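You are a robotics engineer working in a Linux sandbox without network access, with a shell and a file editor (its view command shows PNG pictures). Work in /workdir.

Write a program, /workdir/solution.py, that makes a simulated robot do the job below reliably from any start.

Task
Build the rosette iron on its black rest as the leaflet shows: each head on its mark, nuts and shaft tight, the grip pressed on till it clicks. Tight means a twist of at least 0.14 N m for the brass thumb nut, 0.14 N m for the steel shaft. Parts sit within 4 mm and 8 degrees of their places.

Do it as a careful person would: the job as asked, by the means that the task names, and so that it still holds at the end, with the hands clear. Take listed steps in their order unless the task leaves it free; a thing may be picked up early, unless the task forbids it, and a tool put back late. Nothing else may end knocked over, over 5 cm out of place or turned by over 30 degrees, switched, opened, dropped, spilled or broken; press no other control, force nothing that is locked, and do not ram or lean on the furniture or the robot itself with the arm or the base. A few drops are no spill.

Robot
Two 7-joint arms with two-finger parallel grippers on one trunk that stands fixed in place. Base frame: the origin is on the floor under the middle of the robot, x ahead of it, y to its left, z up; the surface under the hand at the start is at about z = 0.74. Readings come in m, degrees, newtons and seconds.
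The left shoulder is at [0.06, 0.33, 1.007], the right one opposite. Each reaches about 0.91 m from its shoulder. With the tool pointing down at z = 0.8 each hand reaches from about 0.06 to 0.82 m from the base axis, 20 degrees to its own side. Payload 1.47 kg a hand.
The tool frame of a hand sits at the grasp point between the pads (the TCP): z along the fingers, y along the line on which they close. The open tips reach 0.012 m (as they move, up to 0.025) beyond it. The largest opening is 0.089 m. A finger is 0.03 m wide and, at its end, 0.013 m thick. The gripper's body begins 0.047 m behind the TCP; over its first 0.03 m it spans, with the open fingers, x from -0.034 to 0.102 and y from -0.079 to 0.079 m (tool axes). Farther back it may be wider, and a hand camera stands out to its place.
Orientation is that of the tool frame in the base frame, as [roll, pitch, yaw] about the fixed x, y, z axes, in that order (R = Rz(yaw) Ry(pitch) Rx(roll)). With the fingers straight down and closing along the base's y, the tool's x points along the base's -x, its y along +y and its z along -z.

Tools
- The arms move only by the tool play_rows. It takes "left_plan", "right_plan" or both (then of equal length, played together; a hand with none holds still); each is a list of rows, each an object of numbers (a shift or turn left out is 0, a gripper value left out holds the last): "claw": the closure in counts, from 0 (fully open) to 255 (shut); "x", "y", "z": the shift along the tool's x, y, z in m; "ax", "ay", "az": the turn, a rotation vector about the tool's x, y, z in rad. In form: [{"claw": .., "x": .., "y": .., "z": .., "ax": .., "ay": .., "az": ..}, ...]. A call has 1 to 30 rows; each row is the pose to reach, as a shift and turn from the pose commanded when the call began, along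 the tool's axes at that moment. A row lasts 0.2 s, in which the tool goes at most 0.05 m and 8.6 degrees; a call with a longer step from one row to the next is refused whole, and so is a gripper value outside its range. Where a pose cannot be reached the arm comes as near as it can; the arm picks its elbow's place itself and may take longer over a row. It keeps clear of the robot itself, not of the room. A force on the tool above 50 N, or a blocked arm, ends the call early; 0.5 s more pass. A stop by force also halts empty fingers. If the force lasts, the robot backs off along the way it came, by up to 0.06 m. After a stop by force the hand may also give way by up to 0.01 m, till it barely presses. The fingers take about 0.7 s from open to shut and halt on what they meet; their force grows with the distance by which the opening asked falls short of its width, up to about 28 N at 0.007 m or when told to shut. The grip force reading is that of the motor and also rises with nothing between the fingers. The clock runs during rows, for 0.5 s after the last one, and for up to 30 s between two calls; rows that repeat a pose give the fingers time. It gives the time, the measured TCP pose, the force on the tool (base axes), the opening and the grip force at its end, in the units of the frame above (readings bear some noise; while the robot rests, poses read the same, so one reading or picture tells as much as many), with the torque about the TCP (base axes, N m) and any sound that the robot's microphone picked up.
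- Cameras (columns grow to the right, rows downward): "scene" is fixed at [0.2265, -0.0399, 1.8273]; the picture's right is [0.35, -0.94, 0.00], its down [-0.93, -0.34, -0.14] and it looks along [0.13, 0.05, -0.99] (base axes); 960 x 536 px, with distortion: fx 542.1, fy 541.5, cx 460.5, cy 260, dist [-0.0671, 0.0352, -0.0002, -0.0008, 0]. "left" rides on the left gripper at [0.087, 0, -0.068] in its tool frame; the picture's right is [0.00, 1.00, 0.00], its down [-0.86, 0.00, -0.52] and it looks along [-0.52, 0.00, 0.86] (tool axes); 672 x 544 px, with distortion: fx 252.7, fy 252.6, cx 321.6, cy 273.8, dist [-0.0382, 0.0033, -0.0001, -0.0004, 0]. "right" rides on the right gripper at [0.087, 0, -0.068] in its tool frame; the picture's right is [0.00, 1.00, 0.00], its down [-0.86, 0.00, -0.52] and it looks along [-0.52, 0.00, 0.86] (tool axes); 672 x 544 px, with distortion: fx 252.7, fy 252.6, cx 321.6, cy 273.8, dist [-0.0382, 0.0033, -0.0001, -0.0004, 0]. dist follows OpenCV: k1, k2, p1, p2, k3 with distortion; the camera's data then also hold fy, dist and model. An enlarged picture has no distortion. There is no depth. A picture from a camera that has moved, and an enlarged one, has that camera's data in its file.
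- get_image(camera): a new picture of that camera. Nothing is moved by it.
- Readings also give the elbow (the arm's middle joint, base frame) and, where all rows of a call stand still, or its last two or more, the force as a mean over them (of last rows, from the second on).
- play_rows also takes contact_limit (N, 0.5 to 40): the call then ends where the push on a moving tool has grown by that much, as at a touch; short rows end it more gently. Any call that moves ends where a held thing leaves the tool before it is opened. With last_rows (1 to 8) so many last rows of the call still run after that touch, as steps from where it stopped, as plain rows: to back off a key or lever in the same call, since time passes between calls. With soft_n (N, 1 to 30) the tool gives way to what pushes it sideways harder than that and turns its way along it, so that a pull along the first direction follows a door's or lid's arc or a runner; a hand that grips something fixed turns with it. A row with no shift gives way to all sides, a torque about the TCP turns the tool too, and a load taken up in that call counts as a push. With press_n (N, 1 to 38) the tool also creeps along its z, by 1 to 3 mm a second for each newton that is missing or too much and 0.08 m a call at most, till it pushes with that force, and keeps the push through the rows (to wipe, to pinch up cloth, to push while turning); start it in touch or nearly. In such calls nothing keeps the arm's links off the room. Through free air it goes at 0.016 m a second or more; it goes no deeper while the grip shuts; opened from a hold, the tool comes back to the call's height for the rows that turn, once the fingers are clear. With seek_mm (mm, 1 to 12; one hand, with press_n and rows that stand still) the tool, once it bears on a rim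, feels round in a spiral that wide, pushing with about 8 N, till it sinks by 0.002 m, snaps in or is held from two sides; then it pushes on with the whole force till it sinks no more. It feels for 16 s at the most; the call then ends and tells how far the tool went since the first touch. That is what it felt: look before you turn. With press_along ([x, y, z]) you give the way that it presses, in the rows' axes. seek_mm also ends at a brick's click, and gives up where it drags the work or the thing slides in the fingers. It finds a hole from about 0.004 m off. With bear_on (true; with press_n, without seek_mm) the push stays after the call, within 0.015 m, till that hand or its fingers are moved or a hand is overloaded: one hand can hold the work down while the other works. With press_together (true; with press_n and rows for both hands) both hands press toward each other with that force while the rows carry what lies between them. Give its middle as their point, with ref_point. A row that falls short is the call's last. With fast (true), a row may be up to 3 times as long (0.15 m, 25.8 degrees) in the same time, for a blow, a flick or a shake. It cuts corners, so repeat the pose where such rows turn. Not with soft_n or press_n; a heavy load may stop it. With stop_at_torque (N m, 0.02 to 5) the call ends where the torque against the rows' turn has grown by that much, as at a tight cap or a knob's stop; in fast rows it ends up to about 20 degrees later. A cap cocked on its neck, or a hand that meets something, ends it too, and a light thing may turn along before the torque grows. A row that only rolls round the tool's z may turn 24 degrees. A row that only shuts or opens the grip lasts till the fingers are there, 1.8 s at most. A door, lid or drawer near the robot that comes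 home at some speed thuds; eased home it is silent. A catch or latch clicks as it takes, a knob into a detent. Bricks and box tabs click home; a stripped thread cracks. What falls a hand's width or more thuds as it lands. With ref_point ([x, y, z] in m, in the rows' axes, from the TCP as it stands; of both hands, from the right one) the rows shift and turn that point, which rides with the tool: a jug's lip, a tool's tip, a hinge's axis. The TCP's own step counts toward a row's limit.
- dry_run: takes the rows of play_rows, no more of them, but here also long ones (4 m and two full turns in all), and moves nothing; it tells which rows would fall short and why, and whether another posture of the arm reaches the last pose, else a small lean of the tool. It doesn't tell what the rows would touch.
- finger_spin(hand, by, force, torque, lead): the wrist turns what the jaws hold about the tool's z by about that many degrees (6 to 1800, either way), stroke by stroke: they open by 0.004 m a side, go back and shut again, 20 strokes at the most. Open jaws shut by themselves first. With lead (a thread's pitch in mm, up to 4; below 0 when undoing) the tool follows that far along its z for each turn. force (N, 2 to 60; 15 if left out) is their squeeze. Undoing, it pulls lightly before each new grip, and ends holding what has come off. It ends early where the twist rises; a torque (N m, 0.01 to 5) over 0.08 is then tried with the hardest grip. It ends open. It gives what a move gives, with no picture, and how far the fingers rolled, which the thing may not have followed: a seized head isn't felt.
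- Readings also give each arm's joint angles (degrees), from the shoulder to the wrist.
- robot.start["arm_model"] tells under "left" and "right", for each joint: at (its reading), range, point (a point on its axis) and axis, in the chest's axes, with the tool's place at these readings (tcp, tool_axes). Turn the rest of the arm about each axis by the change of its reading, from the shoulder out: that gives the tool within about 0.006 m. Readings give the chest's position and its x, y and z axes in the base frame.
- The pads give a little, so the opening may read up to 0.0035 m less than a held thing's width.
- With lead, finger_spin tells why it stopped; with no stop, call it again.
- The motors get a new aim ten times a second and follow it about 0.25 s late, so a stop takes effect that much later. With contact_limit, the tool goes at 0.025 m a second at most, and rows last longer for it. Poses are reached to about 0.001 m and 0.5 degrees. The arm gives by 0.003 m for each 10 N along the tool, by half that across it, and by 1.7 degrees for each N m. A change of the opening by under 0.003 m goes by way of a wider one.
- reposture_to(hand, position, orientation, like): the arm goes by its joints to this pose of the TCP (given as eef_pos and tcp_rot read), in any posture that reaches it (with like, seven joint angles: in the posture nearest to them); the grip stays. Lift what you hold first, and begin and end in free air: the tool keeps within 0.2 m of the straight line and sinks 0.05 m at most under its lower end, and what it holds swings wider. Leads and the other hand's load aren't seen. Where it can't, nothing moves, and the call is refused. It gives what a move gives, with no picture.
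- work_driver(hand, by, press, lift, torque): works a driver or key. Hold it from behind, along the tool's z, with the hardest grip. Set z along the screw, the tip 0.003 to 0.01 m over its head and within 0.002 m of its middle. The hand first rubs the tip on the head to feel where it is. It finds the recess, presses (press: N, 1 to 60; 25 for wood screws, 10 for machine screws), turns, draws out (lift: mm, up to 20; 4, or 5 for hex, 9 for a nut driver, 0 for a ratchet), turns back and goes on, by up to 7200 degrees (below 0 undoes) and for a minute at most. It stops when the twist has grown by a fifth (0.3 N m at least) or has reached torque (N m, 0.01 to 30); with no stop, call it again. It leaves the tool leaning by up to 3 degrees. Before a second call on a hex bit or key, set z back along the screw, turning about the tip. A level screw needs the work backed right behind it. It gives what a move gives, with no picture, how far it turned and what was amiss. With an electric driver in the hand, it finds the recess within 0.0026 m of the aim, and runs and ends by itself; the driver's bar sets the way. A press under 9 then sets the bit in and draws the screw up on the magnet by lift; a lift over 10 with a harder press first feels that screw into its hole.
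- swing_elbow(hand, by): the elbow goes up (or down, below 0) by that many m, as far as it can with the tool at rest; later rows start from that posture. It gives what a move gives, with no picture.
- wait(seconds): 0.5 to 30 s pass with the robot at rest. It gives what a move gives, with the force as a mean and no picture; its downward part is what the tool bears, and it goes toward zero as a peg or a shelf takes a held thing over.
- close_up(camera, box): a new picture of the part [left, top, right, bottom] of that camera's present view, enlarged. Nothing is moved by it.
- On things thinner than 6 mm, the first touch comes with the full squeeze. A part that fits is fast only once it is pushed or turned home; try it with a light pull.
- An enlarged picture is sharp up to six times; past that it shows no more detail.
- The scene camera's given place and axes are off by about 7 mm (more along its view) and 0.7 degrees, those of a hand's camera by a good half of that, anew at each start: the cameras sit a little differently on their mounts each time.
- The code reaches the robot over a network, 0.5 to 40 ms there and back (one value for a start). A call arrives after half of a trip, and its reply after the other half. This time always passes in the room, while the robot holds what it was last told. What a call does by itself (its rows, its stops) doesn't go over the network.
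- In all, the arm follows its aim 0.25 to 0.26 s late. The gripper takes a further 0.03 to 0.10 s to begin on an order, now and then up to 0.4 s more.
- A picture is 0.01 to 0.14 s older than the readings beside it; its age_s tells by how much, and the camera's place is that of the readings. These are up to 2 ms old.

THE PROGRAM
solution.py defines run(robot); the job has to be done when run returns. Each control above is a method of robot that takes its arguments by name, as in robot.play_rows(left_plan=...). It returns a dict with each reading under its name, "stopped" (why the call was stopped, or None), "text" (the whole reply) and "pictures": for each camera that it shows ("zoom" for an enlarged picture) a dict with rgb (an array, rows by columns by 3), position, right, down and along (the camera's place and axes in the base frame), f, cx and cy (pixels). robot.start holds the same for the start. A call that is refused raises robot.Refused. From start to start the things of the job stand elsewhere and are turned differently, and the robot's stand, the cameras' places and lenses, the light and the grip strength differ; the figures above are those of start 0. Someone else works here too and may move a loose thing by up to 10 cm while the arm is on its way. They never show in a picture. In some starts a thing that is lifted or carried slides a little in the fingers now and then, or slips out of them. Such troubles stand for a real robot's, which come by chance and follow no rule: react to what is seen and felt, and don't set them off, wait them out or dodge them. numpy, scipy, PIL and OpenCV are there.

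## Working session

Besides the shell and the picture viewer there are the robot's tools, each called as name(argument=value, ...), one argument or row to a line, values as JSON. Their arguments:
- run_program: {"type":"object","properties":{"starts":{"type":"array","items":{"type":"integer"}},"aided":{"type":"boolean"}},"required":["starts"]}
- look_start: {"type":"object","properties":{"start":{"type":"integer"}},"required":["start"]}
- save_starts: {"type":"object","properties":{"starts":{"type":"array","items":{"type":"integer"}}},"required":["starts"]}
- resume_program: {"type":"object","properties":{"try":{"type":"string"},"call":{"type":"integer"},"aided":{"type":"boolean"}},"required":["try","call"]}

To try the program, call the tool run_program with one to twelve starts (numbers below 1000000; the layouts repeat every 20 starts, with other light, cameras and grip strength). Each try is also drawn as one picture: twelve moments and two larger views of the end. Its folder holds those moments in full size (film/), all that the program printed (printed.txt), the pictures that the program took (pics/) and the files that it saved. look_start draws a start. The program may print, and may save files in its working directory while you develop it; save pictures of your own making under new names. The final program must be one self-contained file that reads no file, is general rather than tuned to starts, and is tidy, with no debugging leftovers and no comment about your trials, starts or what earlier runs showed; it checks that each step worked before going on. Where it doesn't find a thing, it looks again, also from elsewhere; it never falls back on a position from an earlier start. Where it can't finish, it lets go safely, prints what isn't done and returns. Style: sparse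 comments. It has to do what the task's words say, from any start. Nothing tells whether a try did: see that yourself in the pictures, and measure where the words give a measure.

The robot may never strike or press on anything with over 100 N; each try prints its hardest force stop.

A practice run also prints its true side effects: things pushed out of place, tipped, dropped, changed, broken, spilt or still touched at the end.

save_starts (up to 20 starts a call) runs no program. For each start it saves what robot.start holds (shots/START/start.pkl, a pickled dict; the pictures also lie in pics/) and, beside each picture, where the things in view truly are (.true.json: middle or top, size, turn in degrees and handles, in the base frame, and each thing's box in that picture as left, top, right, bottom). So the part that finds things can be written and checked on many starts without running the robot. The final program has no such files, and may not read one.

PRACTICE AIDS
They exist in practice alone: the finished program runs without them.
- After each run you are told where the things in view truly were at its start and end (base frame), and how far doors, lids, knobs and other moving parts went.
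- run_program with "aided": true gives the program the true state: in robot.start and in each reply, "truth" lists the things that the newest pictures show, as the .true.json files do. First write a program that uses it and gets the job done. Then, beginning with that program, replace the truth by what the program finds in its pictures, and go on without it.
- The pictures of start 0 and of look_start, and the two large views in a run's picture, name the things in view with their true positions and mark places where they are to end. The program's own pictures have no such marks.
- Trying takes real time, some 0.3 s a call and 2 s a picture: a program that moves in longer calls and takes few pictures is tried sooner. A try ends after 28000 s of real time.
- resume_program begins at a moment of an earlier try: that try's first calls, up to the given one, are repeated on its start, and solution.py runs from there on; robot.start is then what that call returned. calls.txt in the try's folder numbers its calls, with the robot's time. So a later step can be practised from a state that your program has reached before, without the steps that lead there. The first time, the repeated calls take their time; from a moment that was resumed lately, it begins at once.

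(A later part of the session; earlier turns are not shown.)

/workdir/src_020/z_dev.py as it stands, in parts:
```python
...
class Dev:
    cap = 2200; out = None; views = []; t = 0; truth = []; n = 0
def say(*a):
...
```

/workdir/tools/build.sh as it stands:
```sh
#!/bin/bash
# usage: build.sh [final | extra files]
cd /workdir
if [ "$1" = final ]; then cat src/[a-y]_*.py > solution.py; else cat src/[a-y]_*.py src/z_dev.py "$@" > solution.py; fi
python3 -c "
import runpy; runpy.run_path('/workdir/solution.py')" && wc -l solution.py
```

```bash
cd /workdir; pkill -f t_plan; timeout 400 python3 -u tools/t_plan.py 2>&1 | head -20; sed -i 's/cap = 2200/cap = 2400/' src/z_dev.py; tools/build.sh exp/drops.py
```

```text
0 12 10.4s []
1 12 9.7s ['nut[ 0.796 -0.11 ] r lean 12 hold [ 2.753  0.    30.195] there 0.03']
2 12 8.4s []
3 12 7.9s []
4 12 8.8s []
5 12 10.1s ['flower[0.363 0.538] l lean 12 hold [ 6.653  0.    44.478] there 0.21']
6 12 9.3s []
7 12 9.8s []
8 12 8.5s []
9 12 8.8s []
10 12 12.7s []
11 12 10.2s []
12 12 8.4s []
13 12 17.2s ['nut[ 0.267 -0.296] r lean 6 hold [ 0.627  0.    27.894] there 0.07']
14 12 8.1s []
15 12 8.1s []
16 12 8.5s []
17 12 7.0s []
18 12 8.4s []
19 12 11.6s ['nut[0.565 0.07 ] l lean 12 hold [ 1.247 -0.    29.395] there 0.21']
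2089 solution.py
```

```bash
cd /workdir && ls && wc -l src/*.py solution.py && cat exp/drops.py && cat tools/build.sh
```

```text
cal10.pkl
cal2.pkl
exp
pics
runs
shots
solution.py
src
src_014
src_020
start0
tools
v
   227 src/a_shapes.py
   174 src/b_vision.py
   244 src/c_find.py
   258 src/d_arm.py
   162 src/e_bench.py
   203 src/f_cell.py
   366 src/g_hands.py
   325 src/h_job.py
    82 src/z_dev.py
  2089 solution.py
  4130 total

# experiment: drop parts again and again and get them back
def let_fall(self, arm, seat, rng):
    goal = (self.placing(arm, seat) * arm.load.pose.inverse()).raised(0.05)
    z = self.bench.headroom([arm.aim, *arm.path([goal])], arm.load)
    way = [self.lifted(arm, pose, z) for pose in (arm.aim, goal)]
    rows = [arm.row(p) for p in (arm.path(way) + [way[-1]] * 9)[:9]]
    k = int(rng.choice([2, 3, 3, 4, 4, 5]))
    rows = rows[:k + 3]
    rows[k]['claw'] = claw_for(arm.gap + 0.014); rows[k + 2]['claw'] = 255
    say('DROP', arm.load.kind, 'row', k)
    load, arm.load = arm.load, None
    arm.play(rows); arm.play([{'claw': 255}])
    arm.load = load; arm.take_aim_from_readings()
def cycle(self, name, count, rng):
    kind = kind_of_part(name)
    for i in range(count + 1):
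        t0, n0 = Dev.t, Dev.n
        for attempt in range(7):
            try:
                self.recover(name)
                seat = self.seat(name, self.arms[0]) if kind not in ('guard', 'grip') else self.seat('shaft', self.arms[0])
                if i == count and kind in HEADS + ('cross',):
                    self.place(name)
                else:
                    arm = self.fetch(kind, seat)
                    if i == count: self.set_down(arm, seat)
                    else: let_fall(self, arm, seat, rng)
                say('GOT', kind, i, 'attempts', attempt + 1, f't {Dev.t - t0:.0f} calls {Dev.n - n0}')
                break
            except Exception as e:
                print(f'{kind}: {e}')
                if isinstance(e, Lost): say('GAVEUP lost', kind); return
        else:
            say('GAVEUP', kind); return
def build(self):
    rng = np.random.default_rng(int(abs(self.robot.start['right_eef_pos'][0]) * 1e4 + abs(self.robot.start['left_eef_pos'][1]) * 1e8))
    drops = rng.permutation([1, 1, 1, 0])
    for kind, n in zip(HEADS, drops): cycle(self, kind, n, rng)
    if len(self.bench.built) < 4: return ['x']
    cycle(self, 'cross', 1, rng)
    if len(self.bench.built) < 5: return ['x']
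    for name, n in (('shaft', 3), ('star nut', 2), ('grip', 2), ('flower nut', 2), ('guard', 2), ('wheel nut', 2)):
        cycle(self, name, n, rng)
    return []
Job.build = build
hook(Handler, 'push', lambda r, s, arm, thing, a, b: say('  PUSHED', thing.kind, np.round(thing.middle * 1e3), np.round((b.p - a.p) * 1e3), 'lean', round(180 - a.tilt)))
hook(Handler, 'make_room', None, lambda s, arm, thing, seat: say('  MAKEROOM', thing.kind))
#!/bin/bash
# usage: build.sh [final | extra files]
cd /workdir
if [ "$1" = final ]; then cat src/[a-y]_*.py > solution.py; else cat src/[a-y]_*.py src/z_dev.py "$@" > solution.py; fi
python3 -c "
import runpy; runpy.run_path('/workdir/solution.py')" && wc -l solution.py
```

run_program(
  starts=[66,67],
  aided=true,
)

```text
start 66: the program ran to its end; ended at 2403 s after 1017 calls; force stops 0; side effects: iron cross was dropped, not set down; iron shaft was dropped, not set down; picture: runs/021_start66/film.png
truly, at the start (base frame, m): star head middle [0.476, 0.278, 0.778], turned -155.0 degrees; heart head middle [0.364, 0.297, 0.778], turned 35.0 degrees; wheel head middle [0.277, 0.281, 0.777], turned 67.0 degrees; flower head middle [0.535, 0.05, 0.773], turned -144.0 degrees; steel cross middle [0.382, -0.196, 0.763], turned 154.0 degrees; copper splash guard middle [0.586, -0.347, 0.749], turned 10.0 degrees; brass thumb nut middle [0.527, -0.426, 0.746], turned 77.0 degrees; brass thumb nut middle [0.582, -0.071, 0.746], turned -124.0 degrees; brass thumb nut middle [0.431, -0.418, 0.746], turned -16.0 degrees; brass thumb nut middle [0.347, -0.408, 0.746], turned 81.0 degrees; steel shaft middle [0.52, -0.219, 0.799], turned -86.0 degrees; wooden grip middle [0.431, 0.143, 0.787], turned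 -42.0 degrees; yellow mould pin middle [0.496, -0.506, 0.78], turned -90.0 degrees; short mould wall middle [0.422, -0.525, 0.779], turned -90.0 degrees; yellow mould pin middle [0.496, -0.555, 0.78], turned -90.0 degrees; yellow mould pin middle [0.496, -0.605, 0.78], turned -90.0 degrees
truly, at the end (base frame, m): star head middle [0.36, 0.028, 0.782], turned -162.0 degrees; heart head middle [0.354, -0.05, 0.782], turned -90.0 degrees; wheel head middle [0.439, -0.05, 0.782], turned 45.0 degrees; flower head middle [0.439, 0.03, 0.782], turned -150.0 degrees; steel cross middle [0.399, -0.01, 0.81], turned 180.0 degrees; copper splash guard middle [0.579, -0.415, 0.745], turned -63.0 degrees; brass thumb nut middle [0.5, -0.306, 0.754], turned -98.0 degrees; brass thumb nut middle [0.657, 0.355, 0.746], turned -68.0 degrees; brass thumb nut middle [0.673, -0.435, 0.746], turned -75.0 degrees; brass thumb nut middle [0.683, -0.473, 0.746], turned 19.0 degrees; steel shaft middle [0.407, -0.226, 0.799], turned 153.0 degrees; wooden grip middle [0.487, 0.1, 0.752], turned 98.0 degrees; yellow mould pin middle [0.496, -0.506, 0.78], turned -90.0 degrees; green drying board middle [0.421, -0.238, 0.759], turned -86.0 degrees; yellow mould pin middle [0.496, -0.555, 0.78], turned -90.0 degrees; short mould wall middle [0.422, -0.525, 0.779], turned -90.0 degrees
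[205] shaft: the shaft is not where it was
[209] shaft: the shaft is not where it was
[323] grip: 'shaft'
[330] grip: the grip is not where it was
[334] grip: the grip is not where it was
[341] grip: the grip is not where it was
[345] grip: the grip is not where it was
[351] grip: the grip is not where it was
[355] grip: the grip is not where it was
[447] nut: the nut could not be taken upright
[540] nut: something is in the way of the nut
[630] nut: the nut could not be taken upright
[714] nut: the nut could not be taken upright
[798] nut: the nut could not be taken upright
[882] nut: the nut could not be taken upright
[966] nut: the nut could not be taken upright
[1017] halted
[1017] t 2402.6 calls 1017 cpu 841

start 67: the program ran to its end; ended at 979 s after 346 calls; force stops 0; side effects: wheel head on the floor; picture: runs/021_start67/film.png
truly, at the start (base frame, m): star head middle [0.533, 0.386, 0.773], turned -126.0 degrees; heart head middle [0.674, 0.231, 0.773], turned -21.0 degrees; wheel head middle [0.385, 0.242, 0.776], turned 90.0 degrees; flower head middle [0.644, -0.016, 0.773], turned -49.0 degrees; steel cross middle [0.532, -0.187, 0.763], turned 25.0 degrees; copper splash guard middle [0.549, -0.344, 0.753], turned -73.0 degrees; brass thumb nut middle [0.372, -0.147, 0.746], turned 174.0 degrees; brass thumb nut middle [0.653, -0.288, 0.754], turned -65.0 degrees; brass thumb nut middle [0.474, -0.397, 0.746], turned 173.0 degrees; brass thumb nut middle [0.383, -0.094, 0.746], turned 137.0 degrees; steel shaft middle [0.635, -0.243, 0.799], turned -90.0 degrees; wooden grip middle [0.432, -0.247, 0.79], turned -137.0 degrees; green drying board middle [0.535, -0.255, 0.759], turned -90.0 degrees; black iron rest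 middle [0.5, -0.01, 0.746], turned -90.0 degrees; yellow mould pin middle [0.596, -0.505, 0.78], turned -90.0 degrees; green silicone mat middle [0.503, 0.206, 0.742], turned -92.0 degrees
truly, at the end (base frame, m): star head middle [0.461, 0.027, 0.782], turned -162.0 degrees; heart head middle [0.455, -0.051, 0.782], turned -90.0 degrees; wheel head middle [0.43, 0.29, 0.033], turned 62.0 degrees; flower head middle [0.54, 0.03, 0.782], turned -30.0 degrees; steel cross middle [0.532, -0.187, 0.763], turned 25.0 degrees; copper splash guard middle [0.549, -0.344, 0.753], turned -73.0 degrees; brass thumb nut middle [0.372, -0.147, 0.746], turned 174.0 degrees; brass thumb nut middle [0.653, -0.288, 0.754], turned -65.0 degrees; brass thumb nut middle [0.474, -0.397, 0.746], turned 173.0 degrees; brass thumb nut middle [0.383, -0.094, 0.746], turned 137.0 degrees; steel shaft middle [0.635, -0.243, 0.799], turned -90.0 degrees; wooden grip middle [0.432, -0.247, 0.79], turned -137.0 degrees; long mould wall middle [0.42, -0.58, 0.779], turned -90.0 degrees; short mould wall middle [0.522, -0.525, 0.779], turned -90.0 degrees; long mould wall middle [0.47, -0.58, 0.779], turned -90.0 degrees; yellow mould pin middle [0.596, -0.505, 0.78], turned -90.0 degrees
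[276] wheel: the wheel was not found
[346] Not done: x.
[346] t 978.7 calls 346 cpu 583
```

```bash
cd /workdir && cat src/a_shapes.py src/b_vision.py
```

```text
"""Builds the rosette iron on its rest: heads, cross, thumb nuts, shaft, guard and grip."""
from collections import Counter, namedtuple
from contextlib import suppress
from functools import cache, cached_property
from itertools import product

import cv2
import numpy as np
from scipy.optimize import least_squares
from scipy.spatial.transform import Rotation

MM = 0.001
DEG = np.pi / 180
UP = np.array([0.0, 0.0, 1.0])
BENCH, POCKETS = 0.740, 0.7489
HEADS = ('flower', 'wheel', 'star', 'heart')


class Trouble(Exception):
    """A step did not work."""


class Lost(Trouble):
    """A part was not found from anywhere."""


class NoRoom(Trouble):
    """No pose of the hand is both in reach and clear of other things."""


def turn(vector):
    return Rotation.from_rotvec(vector).as_matrix()


def turn_of(matrix):
    return Rotation.from_matrix(matrix).as_rotvec()


def unit(v):
    return v / np.maximum(np.linalg.norm(v, axis=-1, keepdims=True), 1e-12)


def wrap(angle, period=360):
    return (angle + period / 2) % period - period / 2


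def polar(r, angle):
    return np.stack([r * np.cos(angle), r * np.sin(angle)], -1)


def distances(a, b):
    return np.linalg.norm(np.asarray(a)[:, None, :2] - np.asarray(b)[None, :, :2], axis=2)


class Pose:
    def __init__(self, p, R=None):
        self.p = np.array(p, float)
        self.R = np.eye(3) if R is None else R

    def __mul__(self, other):
        return Pose(self.p + self.R @ other.p, self.R @ other.R)

    def inverse(self):
        return Pose(-self.R.T @ self.p, self.R.T)

    def out(self, points):
        return np.asarray(points) @ self.R.T + self.p

    def into(self, points):
        return (np.asarray(points) - self.p) @ self.R

    def raised(self, dz):
        return Pose(self.p + dz * UP, self.R)

    def spun(self, degrees):
        return Pose(self.p, self.R @ turn(UP * degrees * DEG))

    @property
    def yaw(self):
        return np.arctan2(self.R[1, 0], self.R[0, 0]) / DEG

    @property
    def tilt(self):
        return np.arccos(np.clip(self.R[2, 2], -1, 1)) / DEG


def upright(p, yaw=0.0):
    return Pose(p).spun(yaw)


def pointing_down(p, yaw, lean=0.0):
    """A tool pose; a lean above 0 swings the fingers toward the camera's side."""
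    return Pose(p, turn(UP * yaw * DEG) @ np.diag([1.0, -1, -1]) @ turn([0, lean * DEG, 0]))


# ---------------------------------------------------------------- the parts, in mm

def circle(r, centre=(0, 0)):
    return polar(r, np.linspace(0, 2 * np.pi, 73)) + centre


def head_outline(kind):
    """Centre line of the rim, and the outer ends of the spokes."""
    a = np.linspace(0, 2 * np.pi, 361)
    if kind == 'flower':
        return polar(15.4 + 13.5 * np.abs(np.cos(3 * a)) ** 0.5, a), polar(17, np.arange(30, 360, 60) * DEG)
    if kind == 'wheel':
        return circle(28.95), polar(28, np.arange(0, 360, 45) * DEG)
    if kind == 'star':
        corners = polar(np.resize([28.95, 14.5], 11), np.arange(11) * 36 * DEG)
        return corners, corners[1::2]
    length = 13 * np.cos(a) - 5 * np.cos(2 * a) - 2 * np.cos(3 * a) - np.cos(4 * a)
    return np.c_[1.67 * length - 1.1, 27.85 * np.sin(a) ** 3], np.array([[-6, 21], [-6, -21]])


def resample(line, step):
    line = np.asarray(line, float)
    run = np.r_[0, np.cumsum(np.linalg.norm(np.diff(line, axis=0), axis=1))]
    marks = np.linspace(0, run[-1], max(2, int(round(run[-1] / step)) + 1))
    ends = np.stack([np.interp(marks, run, column) for column in line.T], -1)
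    return (ends[1:] + ends[:-1]) / 2, unit(np.diff(ends, axis=0))


class Shape:
    """A turned body (z, r) with sharp edges on level faces."""

    def __init__(self, profile, period=None, reach=None, sides=(0, 0)):
        self.profile = np.array(profile, float) * MM
        self.height = self.profile[-1, 0]
        self.reach = self.profile[:, 1].max() if reach is None else reach * MM
        self.period = period
        self.edges = np.zeros((0, 7))
        spots, slopes = resample(self.profile, 2 * MM)
        keep = (slopes[:, 0] > 0.5) & (spots[:, 0] > sides[0] * MM) & (spots[:, 0] < sides[1] * MM)
        self.sides = np.c_[spots[keep], slopes[keep, 1] / slopes[keep, 0]]

    def edge(self, line, z, face=0, offset=0.0, step=1.5):
        """An edge; a bare steel face to the left of the line looks up (1) or down (-1)."""
        spots, along = resample(line, step)
        spots = spots + offset * np.c_[along[:, 1], -along[:, 0]]
        n = len(spots)
        rows = np.c_[spots * MM, np.full(n, z * MM), along, np.zeros(n), np.full(n, face)]
        self.edges = np.vstack([self.edges, rows])
        return self

    @cached_property
    def cloud(self):
        spots = np.vstack([resample(np.vstack([self.profile, [self.height, 0]]), 3 * MM)[0], self.profile])
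        rings = [np.c_[circle(r)[::2], np.full(37, z)] for z, r in spots]
        return np.vstack(rings + [self.edges[:, :3]])

    def attitudes(self, tilts, step):
        """Orientations at these tilts, leaning every way and rolled about the shape's own axis."""
        return [turn(UP * way * DEG) @ turn([0, tilt * DEG, 0]) @ turn(UP * roll * DEG)
                for tilt in tilts for way in range(0, 360 if tilt % 180 else 1, step)
                for roll in range(0, self.period or 1, step)]

    def inside(self, points):
        r = np.interp(points[..., 2], *self.profile.T, left=0, right=0)
        return np.hypot(points[..., 0], points[..., 1]) < r - 0.25 * MM

    def contour(self, eye):
        """Visible edge points from eye, the normals of their sight planes, and their faces."""
        edges = self.edges[self.edges[:, 6] * (eye[2] - self.edges[:, 2]) >= 0]
        points, faces = edges[:, :3], edges[:, 6]
        normals = unit(np.cross(edges[:, 3:6], eye - points))
        z, r, slope = self.sides.T
        cosine = (r + slope * (eye[2] - z)) / max(np.hypot(eye[0], eye[1]), 1e-6)
        ok = np.abs(cosine) < 0.98
        for sign in (-1, 1):
            angle = np.arctan2(eye[1], eye[0]) + sign * np.arccos(cosine[ok])
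            points = np.vstack([points, np.c_[polar(r[ok], angle), z[ok]]])
            normals = np.vstack([normals, unit(np.c_[polar(1, angle), -slope[ok]])])
            faces = np.r_[faces, np.zeros(ok.sum())]
        steps = np.r_[1, 2, 3:70:3][:, None] * MM
        seen = ~self.inside(points[:, None] + steps * unit(eye - points)[:, None]).any(1)
        return points[seen], normals[seen], faces[seen]


def head_shape(kind):
    period = {'flower': 60, 'wheel': 45, 'star': 72, 'heart': 360}[kind]
    shape = Shape([(0, 6), (45.9, 6), (46, 3), (64.5, 3), (66, 1.8)], period, 30, (24, 46))
    rim, spokes = head_outline(kind)
    lines = [rim] + [np.array([7 * unit(end), end - unit(end)]) for end in spokes]
    for (z, face), line, way in product(((14, 1), (0, -1)), lines, (1, -1)):
        shape.edge(line[::way], z, face, offset=0.9, step=2)
    return shape.edge(circle(5.9), 46, 1, step=1).edge(circle(1.9), 66, step=0.6)


def cross_shape():
    shape = Shape([(0, 10), (17.9, 10), (18, 4), (28.5, 4), (30, 3)], 90, 67)
    end = polar(10.3, np.linspace(-90, 90, 7) * DEG) + [56.57, 0]
    for (z, face), angle in product(((4, 1), (0, -1)), (45, 135, 225, 315)):
        R = turn(UP * angle * DEG)[:2, :2]
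        shape.edge(np.vstack([[12, -10.3], end, [12, 10.3]]) @ R.T, z, face, step=2.5)
        shape.edge(circle(4.25, [56.57, 0])[::-1] @ R.T, z, face, step=1.2)
    return shape.edge(circle(9.8), 18)


def turned_shapes():
    nut = Shape([(0, 7.3), (0.7, 8), (2.3, 8), (2.4, 9.8), (3.2, 10.6), (11.2, 10.6), (12, 9.8)], sides=(1, 11))
    for r, z in ((3.75, 0), (7.2, 0), (8, 2.3), (10.6, 3.2), (10.6, 11.2), (9.8, 12), (7.2, 12), (3.75, 12)):
        nut.edge(circle(r), z, step=0.5 if r < 8 else 1)
    shaft = Shape([(0, 11.5), (14, 11.5), (14.1, 8.5), (15, 8.5), (15.1, 6.5), (55.5, 6.5), (55.6, 3.8), (99, 3.8),
                   (102, 2.3)], sides=(1, 99))
    for r, z, face, step in ((11.5, 0, -1, 1), (11.5, 13.8, 1, 1), (6.5, 55.5, 1, 0.8), (2.3, 102, 1, 0.6)):
        shaft.edge(circle(r), z, face, step=step)
    guard = Shape([(0, 28), (8, 28), (10, 26)], sides=(0, 8))
    for r, z in ((4.45, 0), (28, 0), (28, 8), (26, 10), (4.45, 10)):
        guard.edge(circle(r), z, step=0.6 if r < 8 else 2)
    grip = Shape([(0, 10.4), (11.5, 10.4), (11.6, 9.5), (30, 11.7), (45, 13), (64.5, 13.5), (76, 11.5), (84, 5.5)],
                 sides=(1, 84))
    for r, z in ((10.4, 0), (10.2, 11.5), (11.5, 76)):
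        grip.edge(circle(r), z, step=1.2)
    return {'nut': nut, 'shaft': shaft, 'guard': guard, 'grip': grip}


def marks_shape():
    shape = Shape([(0, 0), (0.1, 0)], 360, 113)
    for kind, seat in SEATS.items():
        shape.edge(0.85 * head_outline(kind)[0] + seat.p[:2] / MM, 0)
    return shape


SEATS = {kind: Pose([x * MM, y * MM, 0]) for kind, (x, y) in zip(HEADS, ((40, 40), (40, -40), (-40, 40), (-40, -40)))}
MARKS = marks_shape()
SHAPES = {kind: head_shape(kind) for kind in HEADS} | {'cross': cross_shape()} | turned_shapes()


# ---------------------------------------------------------------- pictures

def finger_tip(gap):
    """How far the finger tips reach beyond the TCP at this opening."""
    return np.sqrt(0.05715 ** 2 - (gap / 2 - 0.0076) ** 2) - 0.03195


def inside_hand(points, gap, margin=0.0):
    """Which points, in the tool's axes, lie in the fingers, their links or the gripper's body."""
    x, y, z = np.abs(points[..., 0]) - margin, np.abs(points[..., 1]), points[..., 2] - margin
    back = finger_tip(gap) - z
    outer = gap / 2 + margin + np.where(back < 0.014, 0.009, 0.016) + 1.2 * np.maximum(back - 0.036, 0)
    finger = (back > 0) & (x < 0.016 + 0.006 * (back > 0.036)) & (y > gap / 2 - margin) & (y < outer)
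    return finger | ((z < -0.046) & (x < 0.04) & (y < 0.09))


class View:
    def __init__(self, picture, mount=np.zeros(6), gain=1.0, tool=None, gap=0.089):
        self.picture, self.tool, self.gap = picture, tool, gap
        self.f, self.centre = picture['f'], np.array([picture['cx'], picture['cy']])
        self.size = np.array(picture['rgb'].shape[1::-1])
        self.gain = gain
        self.cache = {}
        self.remount(mount)

    def remount(self, mount):
        self.eye = camera_pose(self.picture) * Pose(mount[:3], turn(mount[3:]))

    @property
    def rgb(self):
        return self.picture['rgb'] * np.float32(self.gain)

    def project(self, points):
        local = self.eye.into(points)
        return local[..., :2] / np.maximum(local[..., 2:], 1e-3) * self.f + self.centre

    def on_plane(self, pixels, z):
        pixels = np.asarray(pixels, float)
        rays = np.concatenate([(pixels - self.centre) / self.f, np.ones(pixels.shape[:-1] + (1,))], -1) @ self.eye.R.T
        return self.eye.p + rays * ((z - self.eye.p[2]) / np.minimum(rays[..., 2:], -0.05))

    def edge_on(self, pose):
        return abs(unit(pose.into(self.eye.p))[2]) < 0.24

    def sees(self, points):
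        pixels = self.project(points)
        seen = ((pixels > 3) & (pixels < self.size - 4)).all(-1)
        if self.tool is not None:
            local, eye = self.tool.into(points), self.tool.into(self.eye.p)
            for x in (0.016, 0.008, 0.0, -0.008, -0.016, 0.021, 0.039):
                share = ((x - eye[0]) / np.minimum(local[..., 0] - eye[0], -1e-6))[..., None]
                seen &= (share[..., 0] > 1) | ~inside_hand(eye + share * (local - eye), self.gap, 0.3 * MM)
        return seen

    def sample(self, image, points):
        pixels = self.project(points).astype(np.float32)
        return cv2.remap(image, pixels[..., 0], pixels[..., 1], cv2.INTER_LINEAR)

    def silhouettes(self, things):
        mask = np.zeros(self.size[::-1], np.uint8)
        for thing in things:
            pixels = np.clip(self.project(thing.pose.out(thing.shape.cloud[::3])), -3000, 3000)
            cv2.fillConvexPoly(mask, cv2.convexHull(np.int32(pixels)), 1)
        return cv2.dilate(mask, disc(11))

    def edge_field(self):
        if 'edges' not in self.cache:
            self.cache['edges'] = edge_field(self.rgb, max(0.8, self.f / 1000))
        return self.cache['edges']


def camera_pose(picture):
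    u, _, v = np.linalg.svd(np.c_[picture['right'], picture['down'], picture['along']])
    return Pose(picture['position'], u @ v)


def greyness(rgb):
    return rgb[..., 2] - 0.55 * np.maximum(rgb[..., 0], rgb[..., 1])


def edge_field(rgb, blur):
    """Per pixel: strength and doubled direction of the colour edge, and the way toward bare steel."""
    rgb = cv2.GaussianBlur(rgb, (0, 0), blur)
    gx, gy = (cv2.Sobel(rgb, cv2.CV_32F, k, 1 - k, scale=blur / 8) for k in (1, 0))
    xx, yy, xy = (cv2.transform(a * b, np.ones((1, 3))) for a, b in ((gx, gx), (gy, gy), (gx, gy)))
    power = xx + yy
    crest = power / (cv2.dilate(power, np.ones((3, 3)), iterations=int(round(blur + 0.3))) + 1e-3)
    scale = crest / (power + 30)
    grey = greyness(rgb)
    return np.dstack([(xx - yy) * scale, 2 * xy * scale] + [cv2.Sobel(grey, cv2.CV_32F, k, 1 - k) for k in (1, 0)])


def edge_profiles(view, shape, pose, offsets):
    """How edge-like the picture is at each offset across each visible edge point of the shape."""
    points, normals, faces = shape.contour(pose.into(view.eye.p))
    points, normals = pose.out(points), normals @ pose.R.T
    seen = view.sees(points)
    points, normals, grey = points[seen], normals[seen], (faces[seen, None] > 0) & (pose.tilt < 45)
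    if not len(points):
        return points, normals, np.zeros((0, len(offsets)))
    field = view.sample(view.edge_field(), points[:, None] + offsets[:, None] * normals[:, None])
    nx, ny = unit(normals @ view.eye.R[:, :2]).T[..., None]
    support = np.maximum(field[..., 0] * (nx * nx - ny * ny) + field[..., 1] * 2 * nx * ny, 0) ** 2
    wrong_way = field[..., 2] * nx + field[..., 3] * ny > 0
    return points, normals, support * (1 - 0.85 * grey * wrong_way)


def match(view, shape, pose):
    """The share of the shape's edges that the picture shows."""
    pixel = np.linalg.norm(pose.p - view.eye.p) / view.f
    support = edge_profiles(view, shape, pose, np.linspace(-1, 1, 5) * max(0.3 * MM, 0.6 * pixel))[2]
    return support.max(1).sum() / max(len(support), 40)


def fit(views, shape, guess, spread, axes=np.eye(3), start=None, blurs=(1.6, 1.0, 0.6, 0.35, 0.22)):
    """Pulls the shape onto the edges; spread is the doubt about guess, in mm and degrees along axes."""
    frame = np.kron(np.eye(2), axes)
    prior = frame @ np.diag((np.array(spread) * np.repeat([MM, DEG], 3)) ** -2.0) @ frame.T
    pose = start or guess
    for blur in np.array(blurs) * MM:
        offsets = np.linspace(-3.5, 3.5, 29) * blur
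        points, normals, support = map(np.vstack, zip(*(edge_profiles(v, shape, pose, offsets) for v in views)))
        slopes = np.c_[normals, np.cross(points - pose.p, normals)]
        drift = np.r_[pose.p - guess.p, turn_of(pose.R @ guess.R.T)]
        step = np.zeros(6)
        for _ in range(8):
            pull = support * np.exp(-0.5 * ((offsets - (slopes @ step)[:, None]) / blur) ** 2)
            total = pull.sum(1)
            weighted = slopes.T * (total / (total + 0.5) / (2 * blur) ** 2)
            target = pull @ offsets / np.maximum(total, 1e-9)
            step = np.linalg.solve(weighted @ slopes + prior, weighted @ target - prior @ drift)
        pose = Pose(pose.p + step[:3], turn(step[3:]) @ pose.R)
    scores = [match(view, shape, pose) for view in views]
    return pose, min(np.average(scores, weights=[view.f for view in views]), 1.5 * min(scores))


def best_fit(views, shape, starts, spread, axes=np.eye(3), keep=3):
    rough = [fit(views, shape, s, spread, axes, s, (1.2, 0.7, 0.45)) + (s,) for s in starts]
    rough.sort(key=lambda r: -r[1])
    fine = [fit(views, shape, s, spread, axes, pose, (0.5, 0.35, 0.22, 0.22)) for pose, _, s in rough[:keep]]
    return max(fine, key=lambda r: r[1])


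def lattice(axes, *reaches, step=MM):
    """Shifts along the columns of axes, each up to its reach in mm."""
    ticks = [np.arange(-round(r * MM / step), round(r * MM / step) + 1) * step for r in reaches]
    return np.stack(np.meshgrid(*ticks), -1).reshape(-1, 3) @ axes.T


def scan(views, shape, poses, shifts, count=3, blur=0.5):
    """The few shifted poses whose edges are best seen."""
    scores = np.zeros((len(poses), len(shifts)))
    for view in views:
        sigma = blur * MM * view.f / np.linalg.norm(poses[0].p - view.eye.p)
        field = cv2.GaussianBlur(view.edge_field()[..., :2], (0, 0), sigma)
        lens = np.array([[view.f, 0, view.centre[0]], [0, view.f, view.centre[1]], [0, 0, 1]]) @ view.eye.R.T
        moves = np.float32(lens @ shifts.T)[:, :, None]
        for row, pose in zip(scores, poses):
            points, normals, _ = shape.contour(pose.into(view.eye.p))
            points, normals = pose.out(points), normals @ pose.R.T
            seen = view.sees(points)
            if seen.any():
                nx, ny = unit(normals[seen] @ view.eye.R[:, :2]).T
                u, v, w = moves + np.float32(lens @ (points[seen] - view.eye.p).T)[:, None]
                found = cv2.remap(field, u / w, v / w, cv2.INTER_NEAREST).reshape(len(shifts), -1)
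                row += found @ np.float32(np.c_[nx * nx - ny * ny, 2 * nx * ny]).ravel() / max(seen.sum(), 40)
    picked = []
    for _ in range(count):
        i, j = np.unravel_index(scores.argmax(), scores.shape)
        picked.append(Pose(poses[i].p + shifts[j], poses[i].R))
        scores[i, np.linalg.norm(shifts - shifts[j], axis=1) < 4.4 * blur * MM] = -9
    return picked
```

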